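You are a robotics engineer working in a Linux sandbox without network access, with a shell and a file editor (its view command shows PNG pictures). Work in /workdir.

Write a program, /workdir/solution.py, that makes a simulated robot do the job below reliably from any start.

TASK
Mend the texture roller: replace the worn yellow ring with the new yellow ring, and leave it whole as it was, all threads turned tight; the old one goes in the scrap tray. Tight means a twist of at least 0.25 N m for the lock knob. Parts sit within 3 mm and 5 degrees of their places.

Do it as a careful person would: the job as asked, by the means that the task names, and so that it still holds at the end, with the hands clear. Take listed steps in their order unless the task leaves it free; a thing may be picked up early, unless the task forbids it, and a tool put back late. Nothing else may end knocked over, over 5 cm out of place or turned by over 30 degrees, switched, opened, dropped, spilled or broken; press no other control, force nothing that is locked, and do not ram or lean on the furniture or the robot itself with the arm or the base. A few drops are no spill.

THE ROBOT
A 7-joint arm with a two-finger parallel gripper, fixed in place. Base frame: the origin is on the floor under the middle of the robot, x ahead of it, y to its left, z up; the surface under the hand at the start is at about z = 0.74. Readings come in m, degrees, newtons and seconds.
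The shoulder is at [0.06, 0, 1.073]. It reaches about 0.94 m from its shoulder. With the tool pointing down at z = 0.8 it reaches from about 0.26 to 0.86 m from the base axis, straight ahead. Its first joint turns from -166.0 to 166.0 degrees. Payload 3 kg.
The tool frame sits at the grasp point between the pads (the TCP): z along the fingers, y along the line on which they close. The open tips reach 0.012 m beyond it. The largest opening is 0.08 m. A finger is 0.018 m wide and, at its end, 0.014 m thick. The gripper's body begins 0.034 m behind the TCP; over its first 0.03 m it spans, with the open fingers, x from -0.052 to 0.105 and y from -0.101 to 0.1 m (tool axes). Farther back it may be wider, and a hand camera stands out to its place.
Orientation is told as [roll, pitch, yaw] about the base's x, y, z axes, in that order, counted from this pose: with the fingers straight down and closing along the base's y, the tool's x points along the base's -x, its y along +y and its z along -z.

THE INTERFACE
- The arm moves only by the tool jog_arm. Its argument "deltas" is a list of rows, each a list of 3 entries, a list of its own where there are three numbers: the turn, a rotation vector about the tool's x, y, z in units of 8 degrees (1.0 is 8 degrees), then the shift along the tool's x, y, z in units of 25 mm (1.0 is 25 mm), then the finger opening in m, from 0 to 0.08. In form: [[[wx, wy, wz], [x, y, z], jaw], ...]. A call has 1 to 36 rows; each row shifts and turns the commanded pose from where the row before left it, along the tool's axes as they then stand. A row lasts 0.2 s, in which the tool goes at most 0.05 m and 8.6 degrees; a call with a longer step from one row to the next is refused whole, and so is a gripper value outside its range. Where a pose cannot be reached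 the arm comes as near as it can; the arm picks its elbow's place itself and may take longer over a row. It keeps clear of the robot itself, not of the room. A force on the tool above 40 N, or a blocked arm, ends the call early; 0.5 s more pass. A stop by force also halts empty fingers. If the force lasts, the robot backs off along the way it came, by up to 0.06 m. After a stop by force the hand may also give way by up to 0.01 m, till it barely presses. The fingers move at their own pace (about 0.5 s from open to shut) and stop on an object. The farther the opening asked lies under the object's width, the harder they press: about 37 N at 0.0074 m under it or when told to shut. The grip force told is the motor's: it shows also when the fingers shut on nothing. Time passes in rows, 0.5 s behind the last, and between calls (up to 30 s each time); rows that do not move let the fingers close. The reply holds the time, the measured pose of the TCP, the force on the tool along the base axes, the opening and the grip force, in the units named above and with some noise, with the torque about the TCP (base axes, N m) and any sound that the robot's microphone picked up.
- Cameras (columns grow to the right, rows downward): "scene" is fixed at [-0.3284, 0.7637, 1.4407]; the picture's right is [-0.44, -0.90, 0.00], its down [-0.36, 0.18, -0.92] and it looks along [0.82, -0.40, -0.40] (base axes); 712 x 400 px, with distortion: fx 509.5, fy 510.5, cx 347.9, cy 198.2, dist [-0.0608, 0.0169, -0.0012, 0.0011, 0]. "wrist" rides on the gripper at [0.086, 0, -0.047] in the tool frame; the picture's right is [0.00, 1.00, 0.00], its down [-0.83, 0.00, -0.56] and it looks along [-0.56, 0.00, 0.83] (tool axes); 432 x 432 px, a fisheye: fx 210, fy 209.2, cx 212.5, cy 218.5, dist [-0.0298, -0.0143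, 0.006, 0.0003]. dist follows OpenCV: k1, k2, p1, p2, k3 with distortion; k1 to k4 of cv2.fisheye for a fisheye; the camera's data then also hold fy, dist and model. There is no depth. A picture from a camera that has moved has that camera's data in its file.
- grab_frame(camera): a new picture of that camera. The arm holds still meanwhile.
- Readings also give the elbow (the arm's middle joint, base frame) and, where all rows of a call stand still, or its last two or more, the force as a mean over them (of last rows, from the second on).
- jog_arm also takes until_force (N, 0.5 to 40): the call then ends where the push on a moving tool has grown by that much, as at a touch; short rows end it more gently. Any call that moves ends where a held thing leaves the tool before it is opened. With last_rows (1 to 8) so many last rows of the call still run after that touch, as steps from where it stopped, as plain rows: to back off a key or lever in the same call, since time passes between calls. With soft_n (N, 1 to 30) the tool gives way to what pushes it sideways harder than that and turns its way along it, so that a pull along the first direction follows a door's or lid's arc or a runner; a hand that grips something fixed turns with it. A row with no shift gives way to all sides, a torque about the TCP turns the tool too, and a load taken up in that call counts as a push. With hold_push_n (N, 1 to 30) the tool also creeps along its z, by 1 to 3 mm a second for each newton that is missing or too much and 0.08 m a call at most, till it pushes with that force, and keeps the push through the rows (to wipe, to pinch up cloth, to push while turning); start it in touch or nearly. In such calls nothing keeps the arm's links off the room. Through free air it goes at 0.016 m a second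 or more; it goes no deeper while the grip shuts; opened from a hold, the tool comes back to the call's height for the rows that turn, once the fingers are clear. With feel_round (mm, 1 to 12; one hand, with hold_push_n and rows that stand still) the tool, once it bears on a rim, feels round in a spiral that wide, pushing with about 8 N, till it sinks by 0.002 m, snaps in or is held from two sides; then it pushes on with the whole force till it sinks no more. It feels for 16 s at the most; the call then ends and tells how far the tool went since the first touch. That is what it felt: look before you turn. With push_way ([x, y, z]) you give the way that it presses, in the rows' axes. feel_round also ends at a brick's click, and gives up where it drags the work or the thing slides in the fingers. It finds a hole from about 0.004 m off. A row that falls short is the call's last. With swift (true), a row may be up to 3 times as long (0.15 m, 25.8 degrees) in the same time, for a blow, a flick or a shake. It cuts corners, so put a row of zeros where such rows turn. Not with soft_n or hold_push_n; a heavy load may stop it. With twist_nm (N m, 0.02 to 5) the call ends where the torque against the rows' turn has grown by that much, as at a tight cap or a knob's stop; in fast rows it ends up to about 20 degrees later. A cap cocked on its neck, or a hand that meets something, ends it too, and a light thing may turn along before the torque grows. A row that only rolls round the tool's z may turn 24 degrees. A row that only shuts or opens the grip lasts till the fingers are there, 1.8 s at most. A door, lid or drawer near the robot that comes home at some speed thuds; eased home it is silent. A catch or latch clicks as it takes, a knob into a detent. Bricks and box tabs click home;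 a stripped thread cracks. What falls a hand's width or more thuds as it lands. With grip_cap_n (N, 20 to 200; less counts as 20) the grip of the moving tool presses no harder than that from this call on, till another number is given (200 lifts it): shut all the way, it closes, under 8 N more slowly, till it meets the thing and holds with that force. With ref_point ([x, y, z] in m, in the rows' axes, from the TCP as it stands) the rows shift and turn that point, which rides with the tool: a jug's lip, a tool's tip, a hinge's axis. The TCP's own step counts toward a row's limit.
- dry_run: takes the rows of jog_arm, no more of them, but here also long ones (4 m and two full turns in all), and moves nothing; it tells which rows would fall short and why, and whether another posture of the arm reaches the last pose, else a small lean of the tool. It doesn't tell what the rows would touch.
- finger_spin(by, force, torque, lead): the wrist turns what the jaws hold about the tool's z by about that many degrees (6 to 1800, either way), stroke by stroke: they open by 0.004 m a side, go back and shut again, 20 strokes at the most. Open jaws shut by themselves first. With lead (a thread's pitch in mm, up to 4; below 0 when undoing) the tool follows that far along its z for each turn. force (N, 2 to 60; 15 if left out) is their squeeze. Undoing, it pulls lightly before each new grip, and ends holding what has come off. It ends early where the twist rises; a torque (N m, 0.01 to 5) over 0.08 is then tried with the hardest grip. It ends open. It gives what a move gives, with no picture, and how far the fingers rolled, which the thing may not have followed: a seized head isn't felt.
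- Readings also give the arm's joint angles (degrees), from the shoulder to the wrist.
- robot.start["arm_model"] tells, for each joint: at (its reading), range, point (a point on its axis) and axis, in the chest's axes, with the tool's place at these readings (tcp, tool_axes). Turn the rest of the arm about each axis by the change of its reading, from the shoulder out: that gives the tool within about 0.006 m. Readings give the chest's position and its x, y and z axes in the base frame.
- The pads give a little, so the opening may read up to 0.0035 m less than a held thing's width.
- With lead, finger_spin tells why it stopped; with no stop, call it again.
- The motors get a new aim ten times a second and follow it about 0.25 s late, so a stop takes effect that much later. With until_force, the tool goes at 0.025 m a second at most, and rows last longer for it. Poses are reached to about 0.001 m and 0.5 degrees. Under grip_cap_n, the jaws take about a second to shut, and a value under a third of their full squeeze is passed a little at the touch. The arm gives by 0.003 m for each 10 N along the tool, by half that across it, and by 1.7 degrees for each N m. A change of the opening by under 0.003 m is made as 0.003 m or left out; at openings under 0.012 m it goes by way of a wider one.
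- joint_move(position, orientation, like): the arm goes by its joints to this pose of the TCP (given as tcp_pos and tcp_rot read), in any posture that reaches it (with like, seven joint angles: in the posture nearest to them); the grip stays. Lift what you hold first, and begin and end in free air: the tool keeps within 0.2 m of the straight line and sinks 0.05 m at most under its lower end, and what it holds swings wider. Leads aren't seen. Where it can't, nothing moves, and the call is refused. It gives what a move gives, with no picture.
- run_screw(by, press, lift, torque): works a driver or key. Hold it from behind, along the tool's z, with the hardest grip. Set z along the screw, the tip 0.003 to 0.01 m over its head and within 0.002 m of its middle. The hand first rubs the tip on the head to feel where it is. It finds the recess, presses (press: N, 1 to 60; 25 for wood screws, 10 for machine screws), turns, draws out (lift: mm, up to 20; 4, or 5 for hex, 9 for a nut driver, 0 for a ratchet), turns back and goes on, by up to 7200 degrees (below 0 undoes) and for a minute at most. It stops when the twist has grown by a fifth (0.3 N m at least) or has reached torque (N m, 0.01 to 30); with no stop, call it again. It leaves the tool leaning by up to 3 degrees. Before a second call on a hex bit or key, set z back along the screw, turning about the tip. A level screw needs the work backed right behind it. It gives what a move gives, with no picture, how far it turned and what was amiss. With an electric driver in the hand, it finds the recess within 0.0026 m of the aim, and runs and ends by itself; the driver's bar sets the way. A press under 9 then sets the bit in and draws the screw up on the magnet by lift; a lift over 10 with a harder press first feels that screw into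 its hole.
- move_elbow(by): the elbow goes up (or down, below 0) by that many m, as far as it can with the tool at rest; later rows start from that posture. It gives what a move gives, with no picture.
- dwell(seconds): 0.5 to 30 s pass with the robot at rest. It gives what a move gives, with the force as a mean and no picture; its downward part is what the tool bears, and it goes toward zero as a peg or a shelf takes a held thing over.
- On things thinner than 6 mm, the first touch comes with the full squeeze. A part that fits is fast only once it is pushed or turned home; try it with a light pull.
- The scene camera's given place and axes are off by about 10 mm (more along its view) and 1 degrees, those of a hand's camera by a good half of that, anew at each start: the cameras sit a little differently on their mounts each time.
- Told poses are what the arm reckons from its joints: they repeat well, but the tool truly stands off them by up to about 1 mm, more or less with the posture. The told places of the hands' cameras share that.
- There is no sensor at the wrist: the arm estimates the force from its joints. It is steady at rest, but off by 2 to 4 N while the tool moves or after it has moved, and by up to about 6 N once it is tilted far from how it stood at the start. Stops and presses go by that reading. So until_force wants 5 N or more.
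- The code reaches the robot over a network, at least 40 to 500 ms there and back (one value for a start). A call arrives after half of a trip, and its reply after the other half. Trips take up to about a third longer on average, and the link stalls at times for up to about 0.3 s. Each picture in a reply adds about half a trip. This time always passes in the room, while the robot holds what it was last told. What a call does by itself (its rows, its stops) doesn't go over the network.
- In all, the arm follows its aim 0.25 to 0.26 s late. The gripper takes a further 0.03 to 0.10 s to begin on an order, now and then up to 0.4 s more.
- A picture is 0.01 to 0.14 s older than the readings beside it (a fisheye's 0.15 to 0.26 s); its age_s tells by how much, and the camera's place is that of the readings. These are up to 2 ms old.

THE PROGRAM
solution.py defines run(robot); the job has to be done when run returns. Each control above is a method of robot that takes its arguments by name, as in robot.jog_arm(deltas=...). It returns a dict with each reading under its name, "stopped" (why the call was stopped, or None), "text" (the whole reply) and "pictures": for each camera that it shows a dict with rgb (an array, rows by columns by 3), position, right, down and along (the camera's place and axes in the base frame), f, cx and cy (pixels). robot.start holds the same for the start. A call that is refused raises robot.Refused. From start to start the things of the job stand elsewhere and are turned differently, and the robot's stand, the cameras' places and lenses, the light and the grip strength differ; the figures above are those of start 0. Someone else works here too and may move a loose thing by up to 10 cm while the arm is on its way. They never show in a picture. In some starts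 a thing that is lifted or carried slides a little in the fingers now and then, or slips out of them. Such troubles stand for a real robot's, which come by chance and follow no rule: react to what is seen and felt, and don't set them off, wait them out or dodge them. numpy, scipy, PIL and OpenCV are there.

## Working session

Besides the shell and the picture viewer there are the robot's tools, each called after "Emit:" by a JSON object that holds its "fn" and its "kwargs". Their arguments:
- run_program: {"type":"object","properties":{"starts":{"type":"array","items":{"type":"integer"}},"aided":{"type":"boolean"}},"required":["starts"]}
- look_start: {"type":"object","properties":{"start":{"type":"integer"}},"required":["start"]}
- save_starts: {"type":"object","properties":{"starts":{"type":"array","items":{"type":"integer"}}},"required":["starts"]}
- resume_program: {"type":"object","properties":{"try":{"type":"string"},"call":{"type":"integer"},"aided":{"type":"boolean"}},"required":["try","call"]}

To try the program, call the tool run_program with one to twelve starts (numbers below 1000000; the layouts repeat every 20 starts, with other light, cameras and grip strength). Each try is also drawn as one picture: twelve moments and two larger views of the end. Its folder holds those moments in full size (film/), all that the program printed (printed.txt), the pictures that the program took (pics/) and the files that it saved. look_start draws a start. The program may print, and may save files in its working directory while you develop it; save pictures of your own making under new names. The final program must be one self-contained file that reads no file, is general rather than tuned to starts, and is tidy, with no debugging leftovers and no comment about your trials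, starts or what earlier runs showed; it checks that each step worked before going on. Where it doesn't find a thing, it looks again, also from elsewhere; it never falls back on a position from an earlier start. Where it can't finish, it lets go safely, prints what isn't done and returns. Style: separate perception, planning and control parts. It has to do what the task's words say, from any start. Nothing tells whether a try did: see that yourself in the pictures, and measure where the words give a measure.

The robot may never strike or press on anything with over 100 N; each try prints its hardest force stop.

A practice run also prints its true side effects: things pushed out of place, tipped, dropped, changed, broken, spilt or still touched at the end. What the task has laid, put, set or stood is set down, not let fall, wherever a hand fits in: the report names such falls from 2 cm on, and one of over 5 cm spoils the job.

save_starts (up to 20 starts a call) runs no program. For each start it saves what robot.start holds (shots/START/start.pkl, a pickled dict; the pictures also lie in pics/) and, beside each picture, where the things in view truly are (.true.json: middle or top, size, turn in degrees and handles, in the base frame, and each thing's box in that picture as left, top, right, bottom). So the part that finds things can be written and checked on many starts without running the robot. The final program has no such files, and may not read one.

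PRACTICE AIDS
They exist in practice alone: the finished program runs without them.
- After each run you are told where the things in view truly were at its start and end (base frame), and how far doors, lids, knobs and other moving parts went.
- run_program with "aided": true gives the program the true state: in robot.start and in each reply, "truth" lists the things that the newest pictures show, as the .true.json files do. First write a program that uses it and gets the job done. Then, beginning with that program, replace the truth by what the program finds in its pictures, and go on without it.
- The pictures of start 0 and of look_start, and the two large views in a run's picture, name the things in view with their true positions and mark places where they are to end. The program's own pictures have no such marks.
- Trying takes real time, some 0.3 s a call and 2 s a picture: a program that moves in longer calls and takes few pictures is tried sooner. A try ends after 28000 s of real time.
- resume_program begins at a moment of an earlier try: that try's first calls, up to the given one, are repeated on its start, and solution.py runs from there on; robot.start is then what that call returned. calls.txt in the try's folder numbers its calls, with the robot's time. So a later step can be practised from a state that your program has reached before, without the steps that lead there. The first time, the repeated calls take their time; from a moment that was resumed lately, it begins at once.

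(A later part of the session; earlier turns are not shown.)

Emit:
{"fn": "run_program", "kwargs": {"starts": [530,531,532,533,534,535,536,537,538,539]}}

```text
start 530: the program ran to its end; ended at 1195 s after 292 calls; force stops 5, the hardest at 40 N; side effects: none; picture: runs/048_start530/film.png
truly, at the start (base frame, m): red ring middle [0.3, 0.705, 0.776], turned 0.0 degrees; white spacer middle [0.3, 0.705, 0.79], turned 0.0 degrees; new yellow ring middle [0.365, 0.823, 0.75], turned 114.0 degrees; white spacer middle [0.3, 0.705, 0.819], turned 0.0 degrees; green ring middle [0.3, 0.705, 0.834], turned 0.0 degrees; white spacer middle [0.3, 0.705, 0.848], turned 0.0 degrees; red ring middle [0.3, 0.705, 0.863], turned 0.0 degrees; end flange middle [0.3, 0.705, 0.878], turned 0.0 degrees; lock knob middle [0.3, 0.705, 0.893], turned 0.0 degrees; worn yellow ring middle [0.3, 0.705, 0.805], turned 0.0 degrees; scrap tray top [0.03, 0.735, 0.744], turned 0.0 degrees
truly, at the end (base frame, m): red ring middle [0.3, 0.705, 0.776], turned 0.0 degrees; white spacer middle [0.3, 0.705, 0.79], turned 0.0 degrees; new yellow ring middle [0.299, 0.705, 0.805], turned -171.0 degrees; white spacer middle [0.299, 0.705, 0.819], turned -88.0 degrees; green ring middle [0.3, 0.706, 0.834], turned -15.0 degrees; white spacer middle [0.3, 0.706, 0.848], turned 15.0 degrees; red ring middle [0.299, 0.705, 0.863], turned 0.0 degrees; end flange middle [0.299, 0.706, 0.878], turned 15.0 degrees; lock knob middle [0.3, 0.705, 0.893], turned -13.0 degrees; worn yellow ring middle [0.031, 0.733, 0.754], turned 0.0 degrees; scrap tray top [0.03, 0.735, 0.744], turned 0.0 degrees; scrap tray middle [0.03, 0.735, 0.757], turned 0.0 degrees; leaflet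 middle [0.183, 1.035, 0.873], turned 6.0 degrees
look at the bench
take off the lock knob
take off the end flange
take off the upper red ring
take off the top spacer
take off the green ring
take off the middle spacer
take off the worn yellow ring
put the worn yellow ring in the scrap tray
put on the new yellow ring
  trouble: the hand did not get to its place
lay the new yellow ring down
  trouble: the hand did not get to its place
lay the new yellow ring down
  trouble: the hand did not get to its place
lay the new yellow ring down
  trouble: the hand did not get to its place
lay the new yellow ring down
  trouble: the hand did not get to its place
lay the new yellow ring down
put on the new yellow ring
put on the middle spacer
put on the green ring
put on the top spacer
put on the upper red ring
put on the end flange
put on the lock knob
turn the lock knob tight
look the work over
done

start 531: the program ran to its end; ended at 1049 s after 277 calls; force stops 0; side effects: none; picture: runs/048_start531/film.png
truly, at the start (base frame, m): red ring middle [0.25, 0.755, 0.776], turned 0.0 degrees; white spacer middle [0.25, 0.755, 0.79], turned 0.0 degrees; new yellow ring middle [0.322, 0.663, 0.75], turned 78.0 degrees; white spacer middle [0.25, 0.755, 0.819], turned 0.0 degrees; green ring middle [0.25, 0.755, 0.834], turned 0.0 degrees; white spacer middle [0.25, 0.755, 0.848], turned 0.0 degrees; red ring middle [0.25, 0.755, 0.863], turned 0.0 degrees; end flange middle [0.25, 0.755, 0.878], turned 0.0 degrees; lock knob middle [0.25, 0.755, 0.893], turned 0.0 degrees; worn yellow ring middle [0.25, 0.755, 0.805], turned 0.0 degrees; scrap tray top [-0.02, 0.785, 0.744], turned 0.0 degrees
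truly, at the end (base frame, m): red ring middle [0.25, 0.755, 0.776], turned 0.0 degrees; white spacer middle [0.25, 0.755, 0.79], turned 0.0 degrees; new yellow ring middle [0.25, 0.756, 0.805], turned 77.0 degrees; white spacer middle [0.251, 0.755, 0.819], turned 15.0 degrees; green ring middle [0.25, 0.755, 0.834], turned -1.0 degrees; white spacer middle [0.25, 0.755, 0.848], turned 0.0 degrees; red ring middle [0.25, 0.755, 0.863], turned 0.0 degrees; end flange middle [0.25, 0.756, 0.878], turned 0.0 degrees; lock knob middle [0.25, 0.755, 0.893], turned -4.0 degrees; worn yellow ring middle [-0.018, 0.788, 0.754], turned 59.0 degrees; scrap tray top [-0.02, 0.785, 0.744], turned 0.0 degrees; scrap tray middle [-0.02, 0.785, 0.757], turned 0.0 degrees
look at the bench
take off the lock knob
take off the end flange
take off the upper red ring
take off the top spacer
take off the green ring
take off the middle spacer
take off the worn yellow ring
put the worn yellow ring in the scrap tray
put on the new yellow ring
put on the middle spacer
put on the green ring
put on the top spacer
put on the upper red ring
put on the end flange
put on the lock knob
turn the lock knob tight
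look the work over
done

start 532: the program ran to its end; ended at 1101 s after 327 calls; force stops 0; side effects: none; picture: runs/048_start532/film.png
truly, at the start (base frame, m): red ring middle [0.251, -0.604, 0.776], turned -135.0 degrees; white spacer middle [0.251, -0.604, 0.79], turned -135.0 degrees; new yellow ring middle [0.211, -0.524, 0.75], turned 44.0 degrees; white spacer middle [0.251, -0.604, 0.819], turned -135.0 degrees; green ring middle [0.251, -0.604, 0.834], turned -135.0 degrees; white spacer middle [0.251, -0.604, 0.848], turned -135.0 degrees; red ring middle [0.251, -0.604, 0.863], turned -135.0 degrees; end flange middle [0.251, -0.604, 0.878], turned -135.0 degrees; lock knob middle [0.251, -0.604, 0.893], turned -135.0 degrees; worn yellow ring middle [0.251, -0.604, 0.805], turned -135.0 degrees; scrap tray top [0.463, -0.435, 0.744], turned -135.0 degrees
truly, at the end (base frame, m): red ring middle [0.251, -0.604, 0.776], turned -135.0 degrees; white spacer middle [0.252, -0.605, 0.79], turned -135.0 degrees; new yellow ring middle [0.251, -0.604, 0.805], turned 44.0 degrees; white spacer middle [0.251, -0.604, 0.819], turned 165.0 degrees; green ring middle [0.251, -0.605, 0.834], turned -141.0 degrees; white spacer middle [0.251, -0.605, 0.848], turned -120.0 degrees; red ring middle [0.251, -0.605, 0.863], turned -105.0 degrees; end flange middle [0.251, -0.605, 0.878], turned -164.0 degrees; lock knob middle [0.251, -0.604, 0.893], turned 29.0 degrees; worn yellow ring middle [0.464, -0.432, 0.754], turned -134.0 degrees; scrap tray top [0.463, -0.435, 0.744], turned -135.0 degrees; scrap tray middle [0.463, -0.435, 0.757], turned -135.0 degrees; leaflet middle [0.489, -0.87, 0.873], turned -133.0 degrees
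look at the bench
take off the lock knob
take off the end flange
take off the upper red ring
take off the top spacer
take off the green ring
  the green ring has slipped out of the fingers
look for the green ring
lay the green ring straight
take off the middle spacer
take off the worn yellow ring
put the worn yellow ring in the scrap tray
  the worn yellow ring has slipped out of the fingers
look for the worn yellow ring
put the worn yellow ring in the scrap tray
put on the new yellow ring
put on the middle spacer
put on the green ring
put on the top spacer
put on the upper red ring
put on the end flange
put on the lock knob
turn the lock knob tight
look the work over
done

start 533: the program ran to its end; ended at 978 s after 274 calls; force stops 0; side effects: none; picture: runs/048_start533/film.png
truly, at the start (base frame, m): red ring middle [0.3, 0.655, 0.776], turned 0.0 degrees; white spacer middle [0.3, 0.655, 0.79], turned 0.0 degrees; new yellow ring middle [0.406, 0.733, 0.75], turned -126.0 degrees; white spacer middle [0.3, 0.655, 0.819], turned 0.0 degrees; green ring middle [0.3, 0.655, 0.834], turned 0.0 degrees; white spacer middle [0.3, 0.655, 0.848], turned 0.0 degrees; red ring middle [0.3, 0.655, 0.863], turned 0.0 degrees; end flange middle [0.3, 0.655, 0.878], turned 0.0 degrees; lock knob middle [0.3, 0.655, 0.893], turned 0.0 degrees; worn yellow ring middle [0.3, 0.655, 0.805], turned 0.0 degrees; scrap tray top [0.03, 0.685, 0.744], turned 0.0 degrees
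truly, at the end (base frame, m): red ring middle [0.3, 0.655, 0.776], turned 0.0 degrees; white spacer middle [0.3, 0.655, 0.79], turned 0.0 degrees; new yellow ring middle [0.299, 0.655, 0.805], turned -96.0 degrees; white spacer middle [0.299, 0.655, 0.819], turned 15.0 degrees; green ring middle [0.299, 0.655, 0.834], turned -45.0 degrees; white spacer middle [0.3, 0.656, 0.848], turned -30.0 degrees; red ring middle [0.3, 0.656, 0.863], turned 15.0 degrees; end flange middle [0.3, 0.656, 0.878], turned 15.0 degrees; lock knob middle [0.3, 0.655, 0.893], turned -25.0 degrees; worn yellow ring middle [0.03, 0.687, 0.754], turned 0.0 degrees; scrap tray top [0.03, 0.685, 0.744], turned 0.0 degrees; scrap tray middle [0.03, 0.685, 0.757], turned 0.0 degrees; leaflet middle [0.308, 0.963, 0.873], turned 13.0 degrees
look at the bench
take off the lock knob
take off the end flange
take off the upper red ring
take off the top spacer
take off the green ring
take off the middle spacer
take off the worn yellow ring
put the worn yellow ring in the scrap tray
put on the new yellow ring
put on the middle spacer
put on the green ring
put on the top spacer
put on the upper red ring
put on the end flange
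put on the lock knob
turn the lock knob tight
look the work over
done

start 534: the program ran to its end; ended at 1021 s after 279 calls; force stops 0; side effects: none; picture: runs/048_start534/film.png
truly, at the start (base frame, m): red ring middle [0.25, 0.655, 0.776], turned 0.0 degrees; white spacer middle [0.25, 0.655, 0.79], turned 0.0 degrees; new yellow ring middle [0.489, 0.634, 0.75], turned 27.0 degrees; white spacer middle [0.25, 0.655, 0.819], turned 0.0 degrees; green ring middle [0.25, 0.655, 0.834], turned 0.0 degrees; white spacer middle [0.25, 0.655, 0.848], turned 0.0 degrees; red ring middle [0.25, 0.655, 0.863], turned 0.0 degrees; end flange middle [0.25, 0.655, 0.878], turned 0.0 degrees; lock knob middle [0.25, 0.655, 0.893], turned 0.0 degrees; worn yellow ring middle [0.25, 0.655, 0.805], turned 0.0 degrees; scrap tray top [-0.02, 0.685, 0.744], turned 0.0 degrees
truly, at the end (base frame, m): red ring middle [0.25, 0.655, 0.776], turned 0.0 degrees; white spacer middle [0.25, 0.655, 0.79], turned 0.0 degrees; new yellow ring middle [0.25, 0.655, 0.805], turned 43.0 degrees; white spacer middle [0.25, 0.655, 0.819], turned -16.0 degrees; green ring middle [0.25, 0.655, 0.834], turned -10.0 degrees; white spacer middle [0.25, 0.654, 0.848], turned -15.0 degrees; red ring middle [0.25, 0.655, 0.863], turned -15.0 degrees; end flange middle [0.25, 0.656, 0.878], turned 0.0 degrees; lock knob middle [0.25, 0.655, 0.893], turned -14.0 degrees; worn yellow ring middle [-0.02, 0.684, 0.754], turned 29.0 degrees; scrap tray top [-0.02, 0.685, 0.744], turned 0.0 degrees; scrap tray middle [-0.02, 0.685, 0.757], turned 0.0 degrees; leaflet middle [0.295, 1.0, 0.873], turned 9.0 degrees
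look at the bench
take off the lock knob
take off the end flange
take off the upper red ring
take off the top spacer
take off the green ring
take off the middle spacer
take off the worn yellow ring
put the worn yellow ring in the scrap tray
put on the new yellow ring
put on the middle spacer
put on the green ring
put on the top spacer
put on the upper red ring
put on the end flange
put on the lock knob
turn the lock knob tight
look the work over
done

start 535: the program ran to its end; ended at 1046 s after 284 calls; force stops 0; side effects: none; picture: runs/048_start535/film.png
truly, at the start (base frame, m): red ring middle [0.322, -0.746, 0.776], turned -135.0 degrees; white spacer middle [0.322, -0.746, 0.79], turned -135.0 degrees; new yellow ring middle [0.448, -0.79, 0.75], turned -4.0 degrees; white spacer middle [0.322, -0.746, 0.819], turned -135.0 degrees; green ring middle [0.322, -0.746, 0.834], turned -135.0 degrees; white spacer middle [0.322, -0.746, 0.848], turned -135.0 degrees; red ring middle [0.322, -0.746, 0.863], turned -135.0 degrees; end flange middle [0.322, -0.746, 0.878], turned -135.0 degrees; lock knob middle [0.322, -0.746, 0.893], turned -135.0 degrees; worn yellow ring middle [0.322, -0.746, 0.805], turned -135.0 degrees; scrap tray top [0.534, -0.576, 0.744], turned -135.0 degrees
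truly, at the end (base frame, m): red ring middle [0.321, -0.746, 0.776], turned -135.0 degrees; white spacer middle [0.321, -0.746, 0.79], turned -135.0 degrees; new yellow ring middle [0.322, -0.746, 0.805], turned 56.0 degrees; white spacer middle [0.322, -0.746, 0.819], turned -135.0 degrees; green ring middle [0.322, -0.746, 0.834], turned 180.0 degrees; white spacer middle [0.322, -0.746, 0.848], turned 180.0 degrees; red ring middle [0.322, -0.746, 0.863], turned 173.0 degrees; end flange middle [0.322, -0.746, 0.878], turned -180.0 degrees; lock knob middle [0.322, -0.746, 0.893], turned -154.0 degrees; worn yellow ring middle [0.534, -0.576, 0.754], turned -105.0 degrees; scrap tray top [0.534, -0.576, 0.744], turned -135.0 degrees; scrap tray middle [0.534, -0.576, 0.757], turned -135.0 degrees; leaflet middle [0.64, -0.942, 0.873], turned -124.0 degrees
look at the bench
take off the lock knob
take off the end flange
take off the upper red ring
take off the top spacer
take off the green ring
take off the middle spacer
take off the worn yellow ring
put the worn yellow ring in the scrap tray
put on the new yellow ring
put on the new yellow ring
put on the middle spacer
put on the green ring
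put on the top spacer
put on the upper red ring
put on the end flange
put on the lock knob
turn the lock knob tight
look the work over
done

start 536: the program ran to its end; ended at 1004 s after 282 calls; force stops 0; side effects: none; picture: runs/048_start536/film.png
truly, at the start (base frame, m): red ring middle [0.64, 0.357, 0.776], turned -45.0 degrees; white spacer middle [0.64, 0.357, 0.79], turned -45.0 degrees; new yellow ring middle [0.754, 0.225, 0.75], turned -27.0 degrees; white spacer middle [0.64, 0.357, 0.819], turned -45.0 degrees; green ring middle [0.64, 0.357, 0.834], turned -45.0 degrees; white spacer middle [0.64, 0.357, 0.848], turned -45.0 degrees; red ring middle [0.64, 0.357, 0.863], turned -45.0 degrees; end flange middle [0.64, 0.357, 0.878], turned -45.0 degrees; lock knob middle [0.64, 0.357, 0.893], turned -45.0 degrees; worn yellow ring middle [0.64, 0.357, 0.805], turned -45.0 degrees; scrap tray top [0.47, 0.569, 0.744], turned -45.0 degrees
truly, at the end (base frame, m): red ring middle [0.641, 0.357, 0.776], turned -45.0 degrees; white spacer middle [0.641, 0.357, 0.79], turned -45.0 degrees; new yellow ring middle [0.64, 0.357, 0.805], turned -13.0 degrees; white spacer middle [0.64, 0.357, 0.819], turned -44.0 degrees; green ring middle [0.64, 0.357, 0.834], turned -14.0 degrees; white spacer middle [0.64, 0.357, 0.848], turned -59.0 degrees; red ring middle [0.64, 0.357, 0.863], turned -40.0 degrees; end flange middle [0.64, 0.357, 0.878], turned -45.0 degrees; lock knob middle [0.64, 0.357, 0.893], turned -55.0 degrees; worn yellow ring middle [0.469, 0.569, 0.754], turned -28.0 degrees; scrap tray top [0.47, 0.569, 0.744], turned -45.0 degrees; scrap tray middle [0.47, 0.569, 0.757], turned -45.0 degrees
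look at the bench
take off the lock knob
take off the end flange
take off the upper red ring
take off the top spacer
take off the green ring
take off the middle spacer
take off the worn yellow ring
put the worn yellow ring in the scrap tray
put on the new yellow ring
put on the middle spacer
put on the green ring
put on the top spacer
put on the upper red ring
put on the end flange
put on the lock knob
turn the lock knob tight
look the work over
done

start 537: the program ran to its end; ended at 1025 s after 302 calls; force stops 0; side effects: none; picture: runs/048_start537/film.png
truly, at the start (base frame, m): red ring middle [0.35, 0.705, 0.776], turned 0.0 degrees; white spacer middle [0.35, 0.705, 0.79], turned 0.0 degrees; new yellow ring middle [0.267, 0.576, 0.75], turned 135.0 degrees; white spacer middle [0.35, 0.705, 0.819], turned 0.0 degrees; green ring middle [0.35, 0.705, 0.834], turned 0.0 degrees; white spacer middle [0.35, 0.705, 0.848], turned 0.0 degrees; red ring middle [0.35, 0.705, 0.863], turned 0.0 degrees; end flange middle [0.35, 0.705, 0.878], turned 0.0 degrees; lock knob middle [0.35, 0.705, 0.893], turned 0.0 degrees; worn yellow ring middle [0.35, 0.705, 0.805], turned 0.0 degrees; scrap tray top [0.08, 0.735, 0.744], turned 0.0 degrees
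truly, at the end (base frame, m): red ring middle [0.35, 0.705, 0.776], turned 0.0 degrees; white spacer middle [0.35, 0.705, 0.79], turned 0.0 degrees; new yellow ring middle [0.35, 0.706, 0.805], turned 150.0 degrees; white spacer middle [0.35, 0.705, 0.819], turned 2.0 degrees; green ring middle [0.35, 0.705, 0.834], turned 31.0 degrees; white spacer middle [0.35, 0.705, 0.848], turned 1.0 degrees; red ring middle [0.35, 0.704, 0.863], turned 1.0 degrees; end flange middle [0.351, 0.705, 0.878], turned -5.0 degrees; lock knob middle [0.35, 0.705, 0.893], turned -17.0 degrees; worn yellow ring middle [0.079, 0.737, 0.754], turned -18.0 degrees; scrap tray top [0.08, 0.735, 0.744], turned 0.0 degrees; scrap tray middle [0.08, 0.735, 0.757], turned 0.0 degrees; leaflet middle [0.308, 1.039, 0.873], turned -2.0 degrees
look at the bench
take off the lock knob
take off the end flange
take off the upper red ring
take off the top spacer
take off the green ring
take off the middle spacer
take off the worn yellow ring
put the worn yellow ring in the scrap tray
  the worn yellow ring has slipped out of the fingers
look for the worn yellow ring
put the worn yellow ring in the scrap tray
put on the new yellow ring
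put on the middle spacer
put on the green ring
put on the top spacer
put on the upper red ring
put on the end flange
put on the lock knob
turn the lock knob tight
look the work over
done

start 538: the program ran to its end; ended at 982 s after 275 calls; force stops 0; side effects: none; picture: runs/048_start538/film.png
truly, at the start (base frame, m): red ring middle [0.655, 0.05, 0.776], turned -90.0 degrees; white spacer middle [0.655, 0.05, 0.79], turned -90.0 degrees; new yellow ring middle [0.819, -0.015, 0.75], turned 102.0 degrees; white spacer middle [0.655, 0.05, 0.819], turned -90.0 degrees; green ring middle [0.655, 0.05, 0.834], turned -90.0 degrees; white spacer middle [0.655, 0.05, 0.848], turned -90.0 degrees; red ring middle [0.655, 0.05, 0.863], turned -90.0 degrees; end flange middle [0.655, 0.05, 0.878], turned -90.0 degrees; lock knob middle [0.655, 0.05, 0.893], turned -90.0 degrees; worn yellow ring middle [0.655, 0.05, 0.805], turned -90.0 degrees; scrap tray top [0.685, 0.32, 0.744], turned -90.0 degrees
truly, at the end (base frame, m): red ring middle [0.655, 0.05, 0.776], turned -90.0 degrees; white spacer middle [0.655, 0.05, 0.79], turned -90.0 degrees; new yellow ring middle [0.655, 0.05, 0.805], turned 72.0 degrees; white spacer middle [0.655, 0.05, 0.819], turned -76.0 degrees; green ring middle [0.655, 0.05, 0.834], turned -90.0 degrees; white spacer middle [0.655, 0.05, 0.848], turned -90.0 degrees; red ring middle [0.655, 0.05, 0.863], turned -90.0 degrees; end flange middle [0.655, 0.049, 0.878], turned -90.0 degrees; lock knob middle [0.655, 0.05, 0.893], turned -129.0 degrees; worn yellow ring middle [0.686, 0.319, 0.754], turned -90.0 degrees; scrap tray top [0.685, 0.32, 0.744], turned -90.0 degrees; scrap tray middle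 [0.685, 0.32, 0.757], turned -90.0 degrees
look at the bench
take off the lock knob
take off the end flange
take off the upper red ring
take off the top spacer
take off the green ring
take off the middle spacer
take off the worn yellow ring
put the worn yellow ring in the scrap tray
put on the new yellow ring
put on the middle spacer
put on the green ring
put on the top spacer
put on the upper red ring
put on the end flange
put on the lock knob
turn the lock knob tight
look the work over
done

start 539: the program ran to its end; ended at 1059 s after 282 calls; force stops 0; side effects: none; picture: runs/048_start539/film.png
truly, at the start (base frame, m): red ring middle [0.711, 0.286, 0.776], turned -45.0 degrees; white spacer middle [0.711, 0.286, 0.79], turned -45.0 degrees; new yellow ring middle [0.722, 0.063, 0.75], turned 8.0 degrees; white spacer middle [0.711, 0.286, 0.819], turned -45.0 degrees; green ring middle [0.711, 0.286, 0.834], turned -45.0 degrees; white spacer middle [0.711, 0.286, 0.848], turned -45.0 degrees; red ring middle [0.711, 0.286, 0.863], turned -45.0 degrees; end flange middle [0.711, 0.286, 0.878], turned -45.0 degrees; lock knob middle [0.711, 0.286, 0.893], turned -45.0 degrees; worn yellow ring middle [0.711, 0.286, 0.805], turned -45.0 degrees; scrap tray top [0.541, 0.499, 0.744], turned -45.0 degrees
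truly, at the end (base frame, m): red ring middle [0.711, 0.286, 0.776], turned -45.0 degrees; white spacer middle [0.711, 0.286, 0.79], turned -45.0 degrees; new yellow ring middle [0.71, 0.286, 0.805], turned -7.0 degrees; white spacer middle [0.711, 0.286, 0.819], turned -90.0 degrees; green ring middle [0.71, 0.286, 0.834], turned -59.0 degrees; white spacer middle [0.71, 0.286, 0.848], turned -16.0 degrees; red ring middle [0.71, 0.286, 0.863], turned -125.0 degrees; end flange middle [0.71, 0.286, 0.878], turned 0.0 degrees; lock knob middle [0.711, 0.286, 0.893], turned -49.0 degrees; worn yellow ring middle [0.544, 0.499, 0.754], turned -46.0 degrees; scrap tray top [0.541, 0.499, 0.744], turned -45.0 degrees; scrap tray middle [0.541, 0.499, 0.757], turned -45.0 degrees; leaflet middle [0.953, 0.585, 0.873], turned -62.0 degrees
look at the bench
take off the lock knob
take off the end flange
take off the upper red ring
  the upper red ring has slipped out of the fingers
look for the upper red ring
take off the top spacer
take off the green ring
take off the middle spacer
take off the worn yellow ring
put the worn yellow ring in the scrap tray
put on the new yellow ring
put on the middle spacer
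put on the green ring
put on the top spacer
put on the upper red ring
put on the end flange
put on the lock knob
turn the lock knob tight
look the work over
done
```

```bash
cd /workdir; sed -n 120,185p runs/048_start530/calls.txt | cut -c1-220; ls runs/048_start530/pics | grep wrist.png | tr '\n' ' '; ls runs/048_start530/film
```

```text
120 499.4 s jog_arm
121 500.8 s dwell
122 501.2 s grab_frame
123 506.1 s jog_arm
124 508.8 s jog_arm
125 510.1 s jog_arm
126 512.5 s jog_arm
127 516.6 s jog_arm
128 518.0 s dwell
129 518.4 s grab_frame
130 523.4 s jog_arm
131 524.4 s jog_arm
132 526.2 s jog_arm
133 535.7 s jog_arm
134 540.7 s jog_arm
135 542.8 s jog_arm
136 544.1 s dwell
137 544.5 s grab_frame
138 546.6 s jog_arm
139 550.9 s jog_arm
140 553.5 s jog_arm
141 554.9 s jog_arm
142 559.3 s jog_arm
143 560.8 s jog_arm
144 565.4 s joint_move
145 568.5 s jog_arm
146 569.9 s dwell
147 570.3 s grab_frame
148 574.6 s jog_arm
149 576.4 s jog_arm
150 590.5 s jog_arm
151 609.4 s jog_arm
152 626.2 s jog_arm
153 647.2 s jog_arm
154 663.6 s jog_arm
155 679.3 s jog_arm
156 681.5 s jog_arm
157 688.8 s joint_move
158 691.0 s jog_arm
159 692.9 s jog_arm
160 694.3 s dwell
161 694.7 s grab_frame
162 699.9 s jog_arm
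163 702.4 s jog_arm
164 703.7 s jog_arm
165 706.2 s jog_arm
166 708.5 s jog_arm
167 709.9 s dwell
168 710.2 s grab_frame
169 715.5 s jog_arm
170 717.3 s jog_arm
171 721.4 s jog_arm
172 722.8 s dwell
173 723.2 s grab_frame
174 726.0 s jog_arm
175 734.1 s jog_arm
176 739.2 s jog_arm
177 740.5 s jog_arm
178 742.6 s jog_arm
179 746.6 s jog_arm
180 747.9 s dwell
181 748.3 s grab_frame
182 753.2 s jog_arm
183 755.0 s jog_arm
184 759.4 s jog_arm
185 760.8 s dwell
000_wrist.png 004_wrist.png 008_wrist.png 012_wrist.png 016_wrist.png 020_wrist.png 023_wrist.png 027_wrist.png 043_wrist.png 051_wrist.png 059_wrist.png 067_wrist.png 076_wrist.png 084_wrist.png 093_wrist.png 101_wrist.png 109_wrist.png 117_wrist.png 127_wrist.png 134_wrist.png 143_wrist.png 151_wrist.png 160_wrist.png 171_wrist.png 188_wrist.png 195_wrist.png 201_wrist.png 209_wrist.png 215_wrist.png 226_wrist.png 233_wrist.png 242_wrist.png 248_wrist.png 257_wrist.png 263_wrist.png 274_wrist.png 280_wrist.png 288_wrist.png 295_wrist.png 318_wrist.png 321_wrist.png 324_wrist.png 327_wrist.png 00_0s.png
01_17s.png
02_60s.png
03_253s.png
04_308s.png
05_384s.png
06_458s.png
07_570s.png
08_681s.png
09_801s.png
10_1036s.png
11_1195s.png
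```

View /workdir/runs/048_start530/film.png

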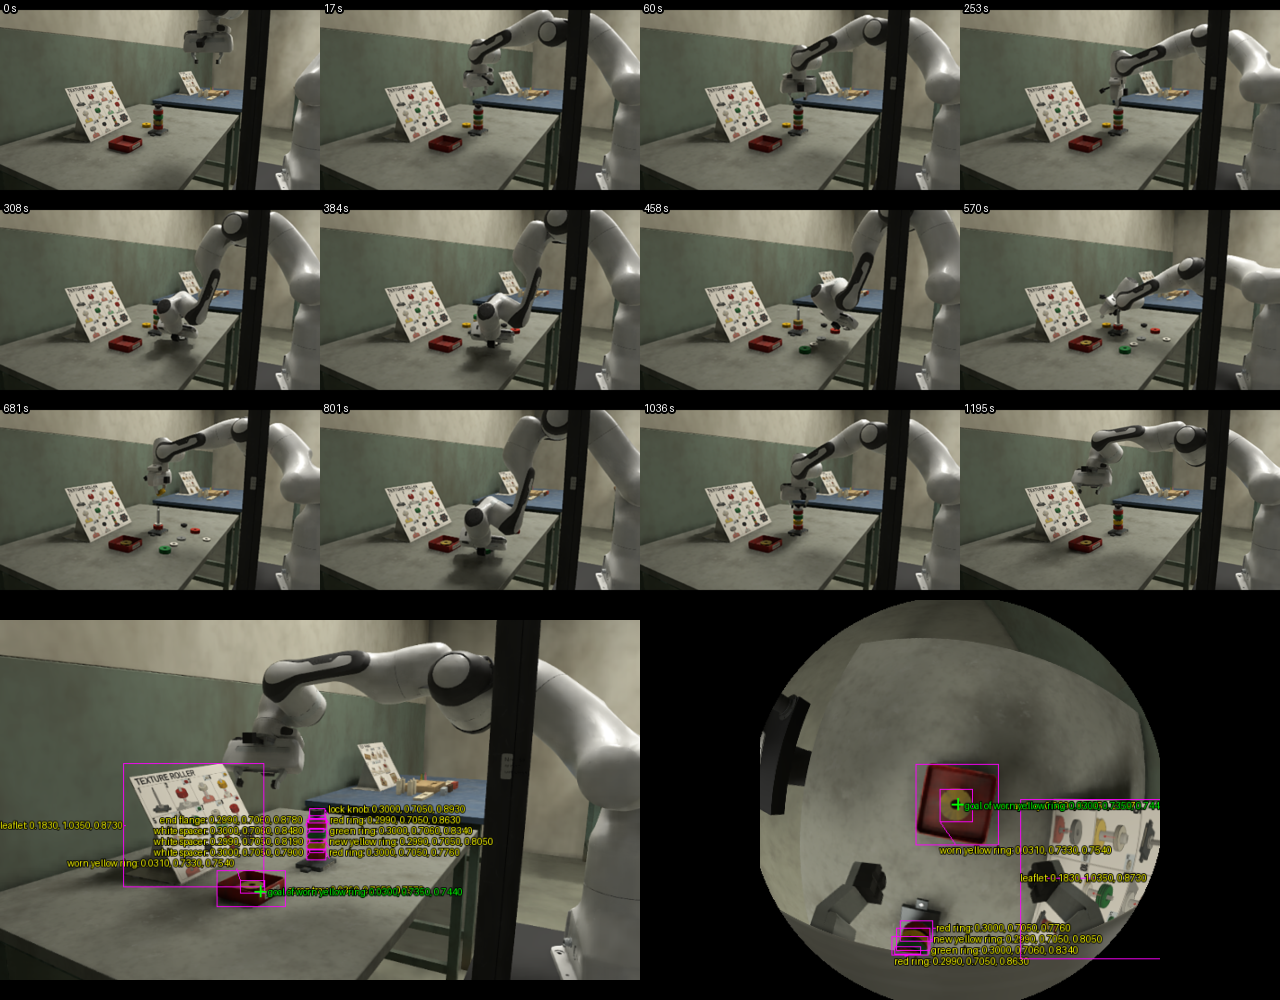

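```bash
cd /workdir; cat src/g_arm.py; sed -n 330,470p src/h_job.py
```

```text
# ======================================================================================
# Control
# ======================================================================================

class Dropped(Trouble):
    """The held part has left the fingers."""


class Barred(Trouble):
    """The robot has refused a call."""


class Arm:
    """The robot's controls in terms of poses in the base frame."""

    def __init__(self, robot):
        self.robot, self.reading = robot, robot.start
        self.kinematics = Kinematics(robot.start)
        self.aim = self.p, self.axes    # the pose that the motors are told to hold
        self.jaw = min(self.width, 0.08)
        self.held_width = 0.0
        self.camera_error = np.zeros(6)
        origin, axes = View(robot.start['pictures']['wrist']).told
        self.camera_on_tool = self.axes.T @ (origin - self.p), self.axes.T @ axes

    @property
    def p(self):
        return np.array(self.reading['tcp_pos'], float)

    @property
    def axes(self):
        return axes_from_reading(self.reading['tcp_rot'])

    @property
    def joints(self):
        return np.radians(self.reading['joint angles'])

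    @property
    def width(self):
        return self.reading['width']

    def call(self, control, **arguments):
        """Use a control; return why it stopped early, if it did."""
        try:
            self.reading = getattr(self.robot, control)(**arguments)
        except self.robot.Refused as refusal:
            self.aim = self.p, self.axes
            raise Barred(f'{control} was refused: {refusal}') from None
        stopped = self.reading['stopped']
        if stopped or np.linalg.norm(self.p - self.aim[0]) > 0.004:
            self.aim = self.p, self.axes
        if self.held_width and (self.width < self.held_width / 2
                                or 'left the tool' in (stopped or '')):
            self.held_width = 0.0
            raise Dropped('the part has left the fingers')
        return stopped

    def jog(self, poses, step=0.03, **options):
        """Go through some poses in straight ways; return why that stopped early, if it did."""
        way = straight_ways([self.aim, *poses], step, 7)
        for begin in range(0, len(way), 36):
            rows = []
            for pose in way[begin:begin + 36]:
                before, frame = self.aim
                rows.append([(np.degrees(turn_between(frame, pose[1])) @ frame / 8).tolist(),
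                             ((pose[0] - before) @ frame / 0.025).tolist(), self.jaw])
                self.aim = pose
            stopped = self.call('jog_arm', deltas=rows, **options)
            if stopped:
                return stopped
        return None

    def go(self, *poses, within=0.005):
        """Go through free air by way of some poses."""
        if self.jog(poses) or np.linalg.norm(self.p - poses[-1][0]) > within:
            raise Trouble('the hand did not get to its place')

    def slide(self, *places):
        """Go through free air by way of some places, without turning."""
        self.go(*((p, self.aim[1]) for p in places))

    def lift(self, height):
        """Go straight up to about a height."""
        self.go((at_height(self.aim[0], height), self.aim[1]), within=0.015)

    def feel(self, p, step, force=6):
        """Go toward a place until the hand touches something; return whether it did."""
        return self.jog([(p, self.aim[1])], step, until_force=force) is not None

    def settle(self, p, axes):
        """Nudge the hand until it reads as being at a pose close by."""
        for gain in (1, 0.5, 0.5):
            shift, turn = p - self.p, turn_between(self.axes, axes)
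            if np.linalg.norm(shift) < 0.0008 and angle_of(turn) < 0.6:
                return
            self.jog([(self.aim[0] + gain * shift,
                       Rotation.from_rotvec(gain * turn).as_matrix() @ self.aim[1])])

    def swing_to(self, joints, halvings=3):
        """Go by the joints to a posture with the fingers down; by halves if that is refused."""
        p, axes = self.kinematics.pose(joints)
        try:
            stopped = self.call('joint_move', position=p.tolist(), like=np.degrees(joints).tolist(),
                                orientation=reading_from_axes(axes).tolist())
        except Barred:
            if not halvings:
                raise
            for posture in (self.kinematics.upright((self.joints + joints) / 2), joints):
                self.swing_to(posture, halvings - 1)
            return
        self.aim = self.p, self.axes
        if stopped or np.linalg.norm(self.p - p) > 0.005:
            raise Trouble('the arm did not get to its posture')

    def feel_round(self, width_mm):
        """Press the held part down and feel round for the way in; return whether it was found."""
        stopped = self.call('jog_arm', deltas=[[[0, 0, 0], [0, 0, 0], self.jaw]] * 4, hold_push_n=8,
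                            feel_round=width_mm, push_way=(-UP @ self.axes).tolist())
        self.aim = self.p, self.axes
        return 'sank' in (stopped or '')

    def slide_pressed(self, shift):
        """Slide the hand sideways while it keeps pressing down."""
        self.jog([(self.aim[0] + shift, self.aim[1])], 0.004, hold_push_n=8,
                 push_way=(-UP @ self.axes).tolist())
        self.aim = self.p, self.axes

    def roll_pressed(self):
        """Press the held part down and screw it in by a quarter turn, if the wrist has room."""
        turn = np.clip(np.degrees(self.kinematics.limits[6, 1] - self.joints[6]) - 20, 0, 90)
        row = [[0, 0, turn / 8 / 15], [0, 0, 0], self.jaw]
        self.call('jog_arm', deltas=[row] * 15, hold_push_n=8, soft_n=6)
        self.aim = self.p, self.axes

    def is_held_down(self):
        """Pull lightly; return whether the held part stays where it is."""
        before = self.p
        self.feel(before + 0.006 * UP, 0.001, 8)
        return self.p[2] < before[2] + 0.003

    def spin(self, turns, torque):
        """Screw what is between the fingers down or up; return why that stopped early, or ''."""
        self.held_width = 0.0
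        stopped = self.call('finger_spin', by=360 * turns, lead=float(np.sign(turns)) * PITCH_MM,
                            force=25, torque=torque)
        self.aim, self.jaw = (self.p, self.axes), min(self.width, 0.08)
        return stopped or ''

    def set_jaw(self, opening, **options):
        self.jaw, self.held_width = opening, 0.0
        self.call('jog_arm', deltas=[[[0, 0, 0], [0, 0, 0], opening]], **options)

    def picture(self, camera='wrist'):
        self.call('dwell', seconds=0.5)
        return self.view_of(self.robot.grab_frame(camera=camera), camera)

    def view_of(self, reply, camera):
        """A camera's picture in a reply; the hand camera's with its mount corrected."""
        if camera != 'wrist':
            return View(reply['pictures'][camera])
        view = View(reply['pictures'][camera], self.camera_on_tool, self.width)
        view.correct(self.camera_error)
        view.mask_hand()
        return view

        bench.refresh(view)
        shift = find_stud(view, bench.axis) - bench.axis
        self.check_way_down(goal.p + shift, goal, part)
        arm.slide(at_height(goal.p + shift, max(goal.p[2] + 0.01, TABLE + STUD_TOP + 0.005)))
        self.grasp(part, Pose(pose.centre + shift, UP), goal.p + shift, goal)
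        self.lay()

    def spin_knob(self, height, turns, torque):
        """Centre the fingers round the knob and spin it; return why that stopped early, or ''."""
        arm, bench, knob = self.arm, self.bench, self.bench.wanted[-1]
        p = bench.axis + (SEATS[-2] + height) * UP
        if apart(arm.p, p) > 0.006 or arm.axes[2, 2] > -0.99:
            goal = self.tactics.grip(arm.joints, knob, bench.seat(KNOB, len(BUILD) - 1), 0.0)
            self.travel(need(goal, 'the lock knob is out of reach'))
        upright = hand_axes(hand_heading(arm.axes), 0.0)
        if arm.jog([(p, upright)], 0.004, until_force=8):
            raise Trouble('the hand met something at the lock knob')
        arm.settle(p, upright)
        stopped = arm.spin(turns, torque)
        if arm.width < 1.5 * KNOB.radius:
            self.lose(knob)
            raise Trouble('the lock knob is not on its stud')
        return stopped

    def unscrew(self):
        """Spin the knob off its stud and lay it on the table."""
        arm, knob, self.tight = self.arm, self.bench.wanted[-1], False
        if not any('come off' in self.spin_knob(min(0.015 + 0.003 * count, 0.022), -2.5, 1.0)
                   for count in range(6)):
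            raise Trouble('the lock knob does not come off')
        if not self.close_on(knob, Pose(arm.p + 0.005 * arm.axes[:, 2], UP)):
            self.lose(knob)
            raise Trouble('the lock knob is not in the fingers')
        self.lay()

    def scrap(self):
        """Set the worn ring down in the tray."""
        arm, bench, part = self.arm, self.bench, self.bench.worn
        if bench.tray.holds(part.pose) and self.tactics.any_grip(arm.joints, part) is None:
            self.scrapped = True
        elif self.fetch(part):
            for _ in range(3):
                tray = bench.tray
                _, goal = self.bring([tray.centre + TRAY_FLOOR * UP], 0.06, 0.085)
                found = find_tray([self.look_at_hold()], tray.centre, 0.13)
                if found is None:
                    self.lay()
                    bench.tray = None
                    return
                bench.tray = found
                if apart(found.centre, tray.centre) < 0.012:
                    self.set_down(found.centre + TRAY_FLOOR * UP, goal)
                    self.scrapped = True
                    return

    def line_up(self, height):
        """Hold the part just over the stud; return the TCP's place with the part at a height."""
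        arm, bench = self.arm, self.bench
        _, goal = self.bring([bench.axis + height * UP], 0.08, STUD_TOP + 0.025 - height)
        view = self.look_at_hold()
        if self.hold.pose(*view.tool).tilt > 5:
            raise Trouble(f'the {self.hold.part.name} sits askew in the fingers')
        p = self.hold.resting(find_stud(view, bench.axis) + height * UP, goal.axes)
        over = p + (STUD_TOP + 0.007 - height) * UP
        arm.slide(at_height(over, max(over[2] + 0.008, arm.aim[0][2])), over)
        arm.settle(over, goal.axes)
        return p

    def put_on(self):
        """Thread the next part on the spindle, down to its seat."""
        arm, bench, index = self.arm, self.bench, len(self.bench.stack)
        part = bench.wanted[index]
        if not self.fetch(part):
            return
        p = self.line_up(SEATS[index])
        touched = arm.feel(at_height(arm.aim[0], p[2] - 0.01), 0.002)
        for above, width in ((0.004, 4), (0.007, 5), (0.007, 7)):
            if arm.p[2] > p[2] + above:
                arm.feel_round(width)
        if not touched or abs(arm.p[2] - p[2]) > 0.007:
            raise Trouble(f'the {part.name} did not go down to its seat')
        self.let_go()
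        bench.stack.append(part)

    def start_knob(self):
        """Set the knob on the stud, and press it there while its thread catches."""
        arm, knob = self.arm, self.bench.wanted[-1]
        if not self.fetch(knob):
            return
        p = self.line_up(STUD_TOP)
        touched = arm.feel(at_height(arm.aim[0], p[2] - 0.009), 0.001)
        sank = touched and arm.p[2] > p[2] - 0.002 and arm.feel_round(5)
        if not -0.007 < arm.p[2] - p[2] < (0.001 if sank else -0.002):
            raise Trouble('the lock knob did not meet its thread')
        arm.roll_pressed()
        if not arm.is_held_down():
            raise Trouble('the lock knob did not catch its thread')
        self.let_go()
        self.bench.stack.append(knob)

    def tighten(self):
        """Spin the knob down, and try once more that it is tight."""
        for _ in range(4):
            if self.spin_knob(0.019, 2.5, 2 * TIGHT_NM):
                break
        self.tight = any('torque asked for' in self.spin_knob(0.017, 0.25, margin * TIGHT_NM)
                         for margin in (2, 1.6))
        if not self.tight:
            self.unscrew()
            raise Trouble('the lock knob did not get tight')

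    def inspect(self):
        """Look at the finished roller and into the tray."""
        bench = self.bench
        views = [self.look_at_roller(bench.axis, *stand) for stand in SURVEY[:3]]
        if not any(roller_match(view, bench.axis[None, None]) > 0.3 for view in views):
            raise Trouble('the rings do not show in their order')
        if not bench.knob_is_home(views):
            self.unscrew()
            raise Trouble('the lock knob was not all the way down')
        for view in self.looks_down([bench.tray.centre], 0.3):
            bench.tray = find_tray([view], bench.tray.centre, 0.13)
            self.scrapped = (bench.tray is not None
                             and bench.find_flat(view, bench.worn, bench.tray.centre, 0.05))
        if not self.scrapped:
            self.lose(bench.worn)
            raise Trouble('the worn yellow ring is not seen in the scrap tray')
        self.inspected = True

    def next_step(self):
        """A word on the step that comes next, and the step; None when the job is done."""
        bench = self.bench
        if bench is None:
            return 'look at the bench', self.survey
        if self.hold is not None:
            return f'lay the {self.hold.part.name} down', self.lay
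        if bench.tray is None:
            return 'look for the scrap tray', self.search_tray
        for part in bench.loose:
            if part.pose is None:
                return f'look for the {part.name}', partial(self.search, part)
```

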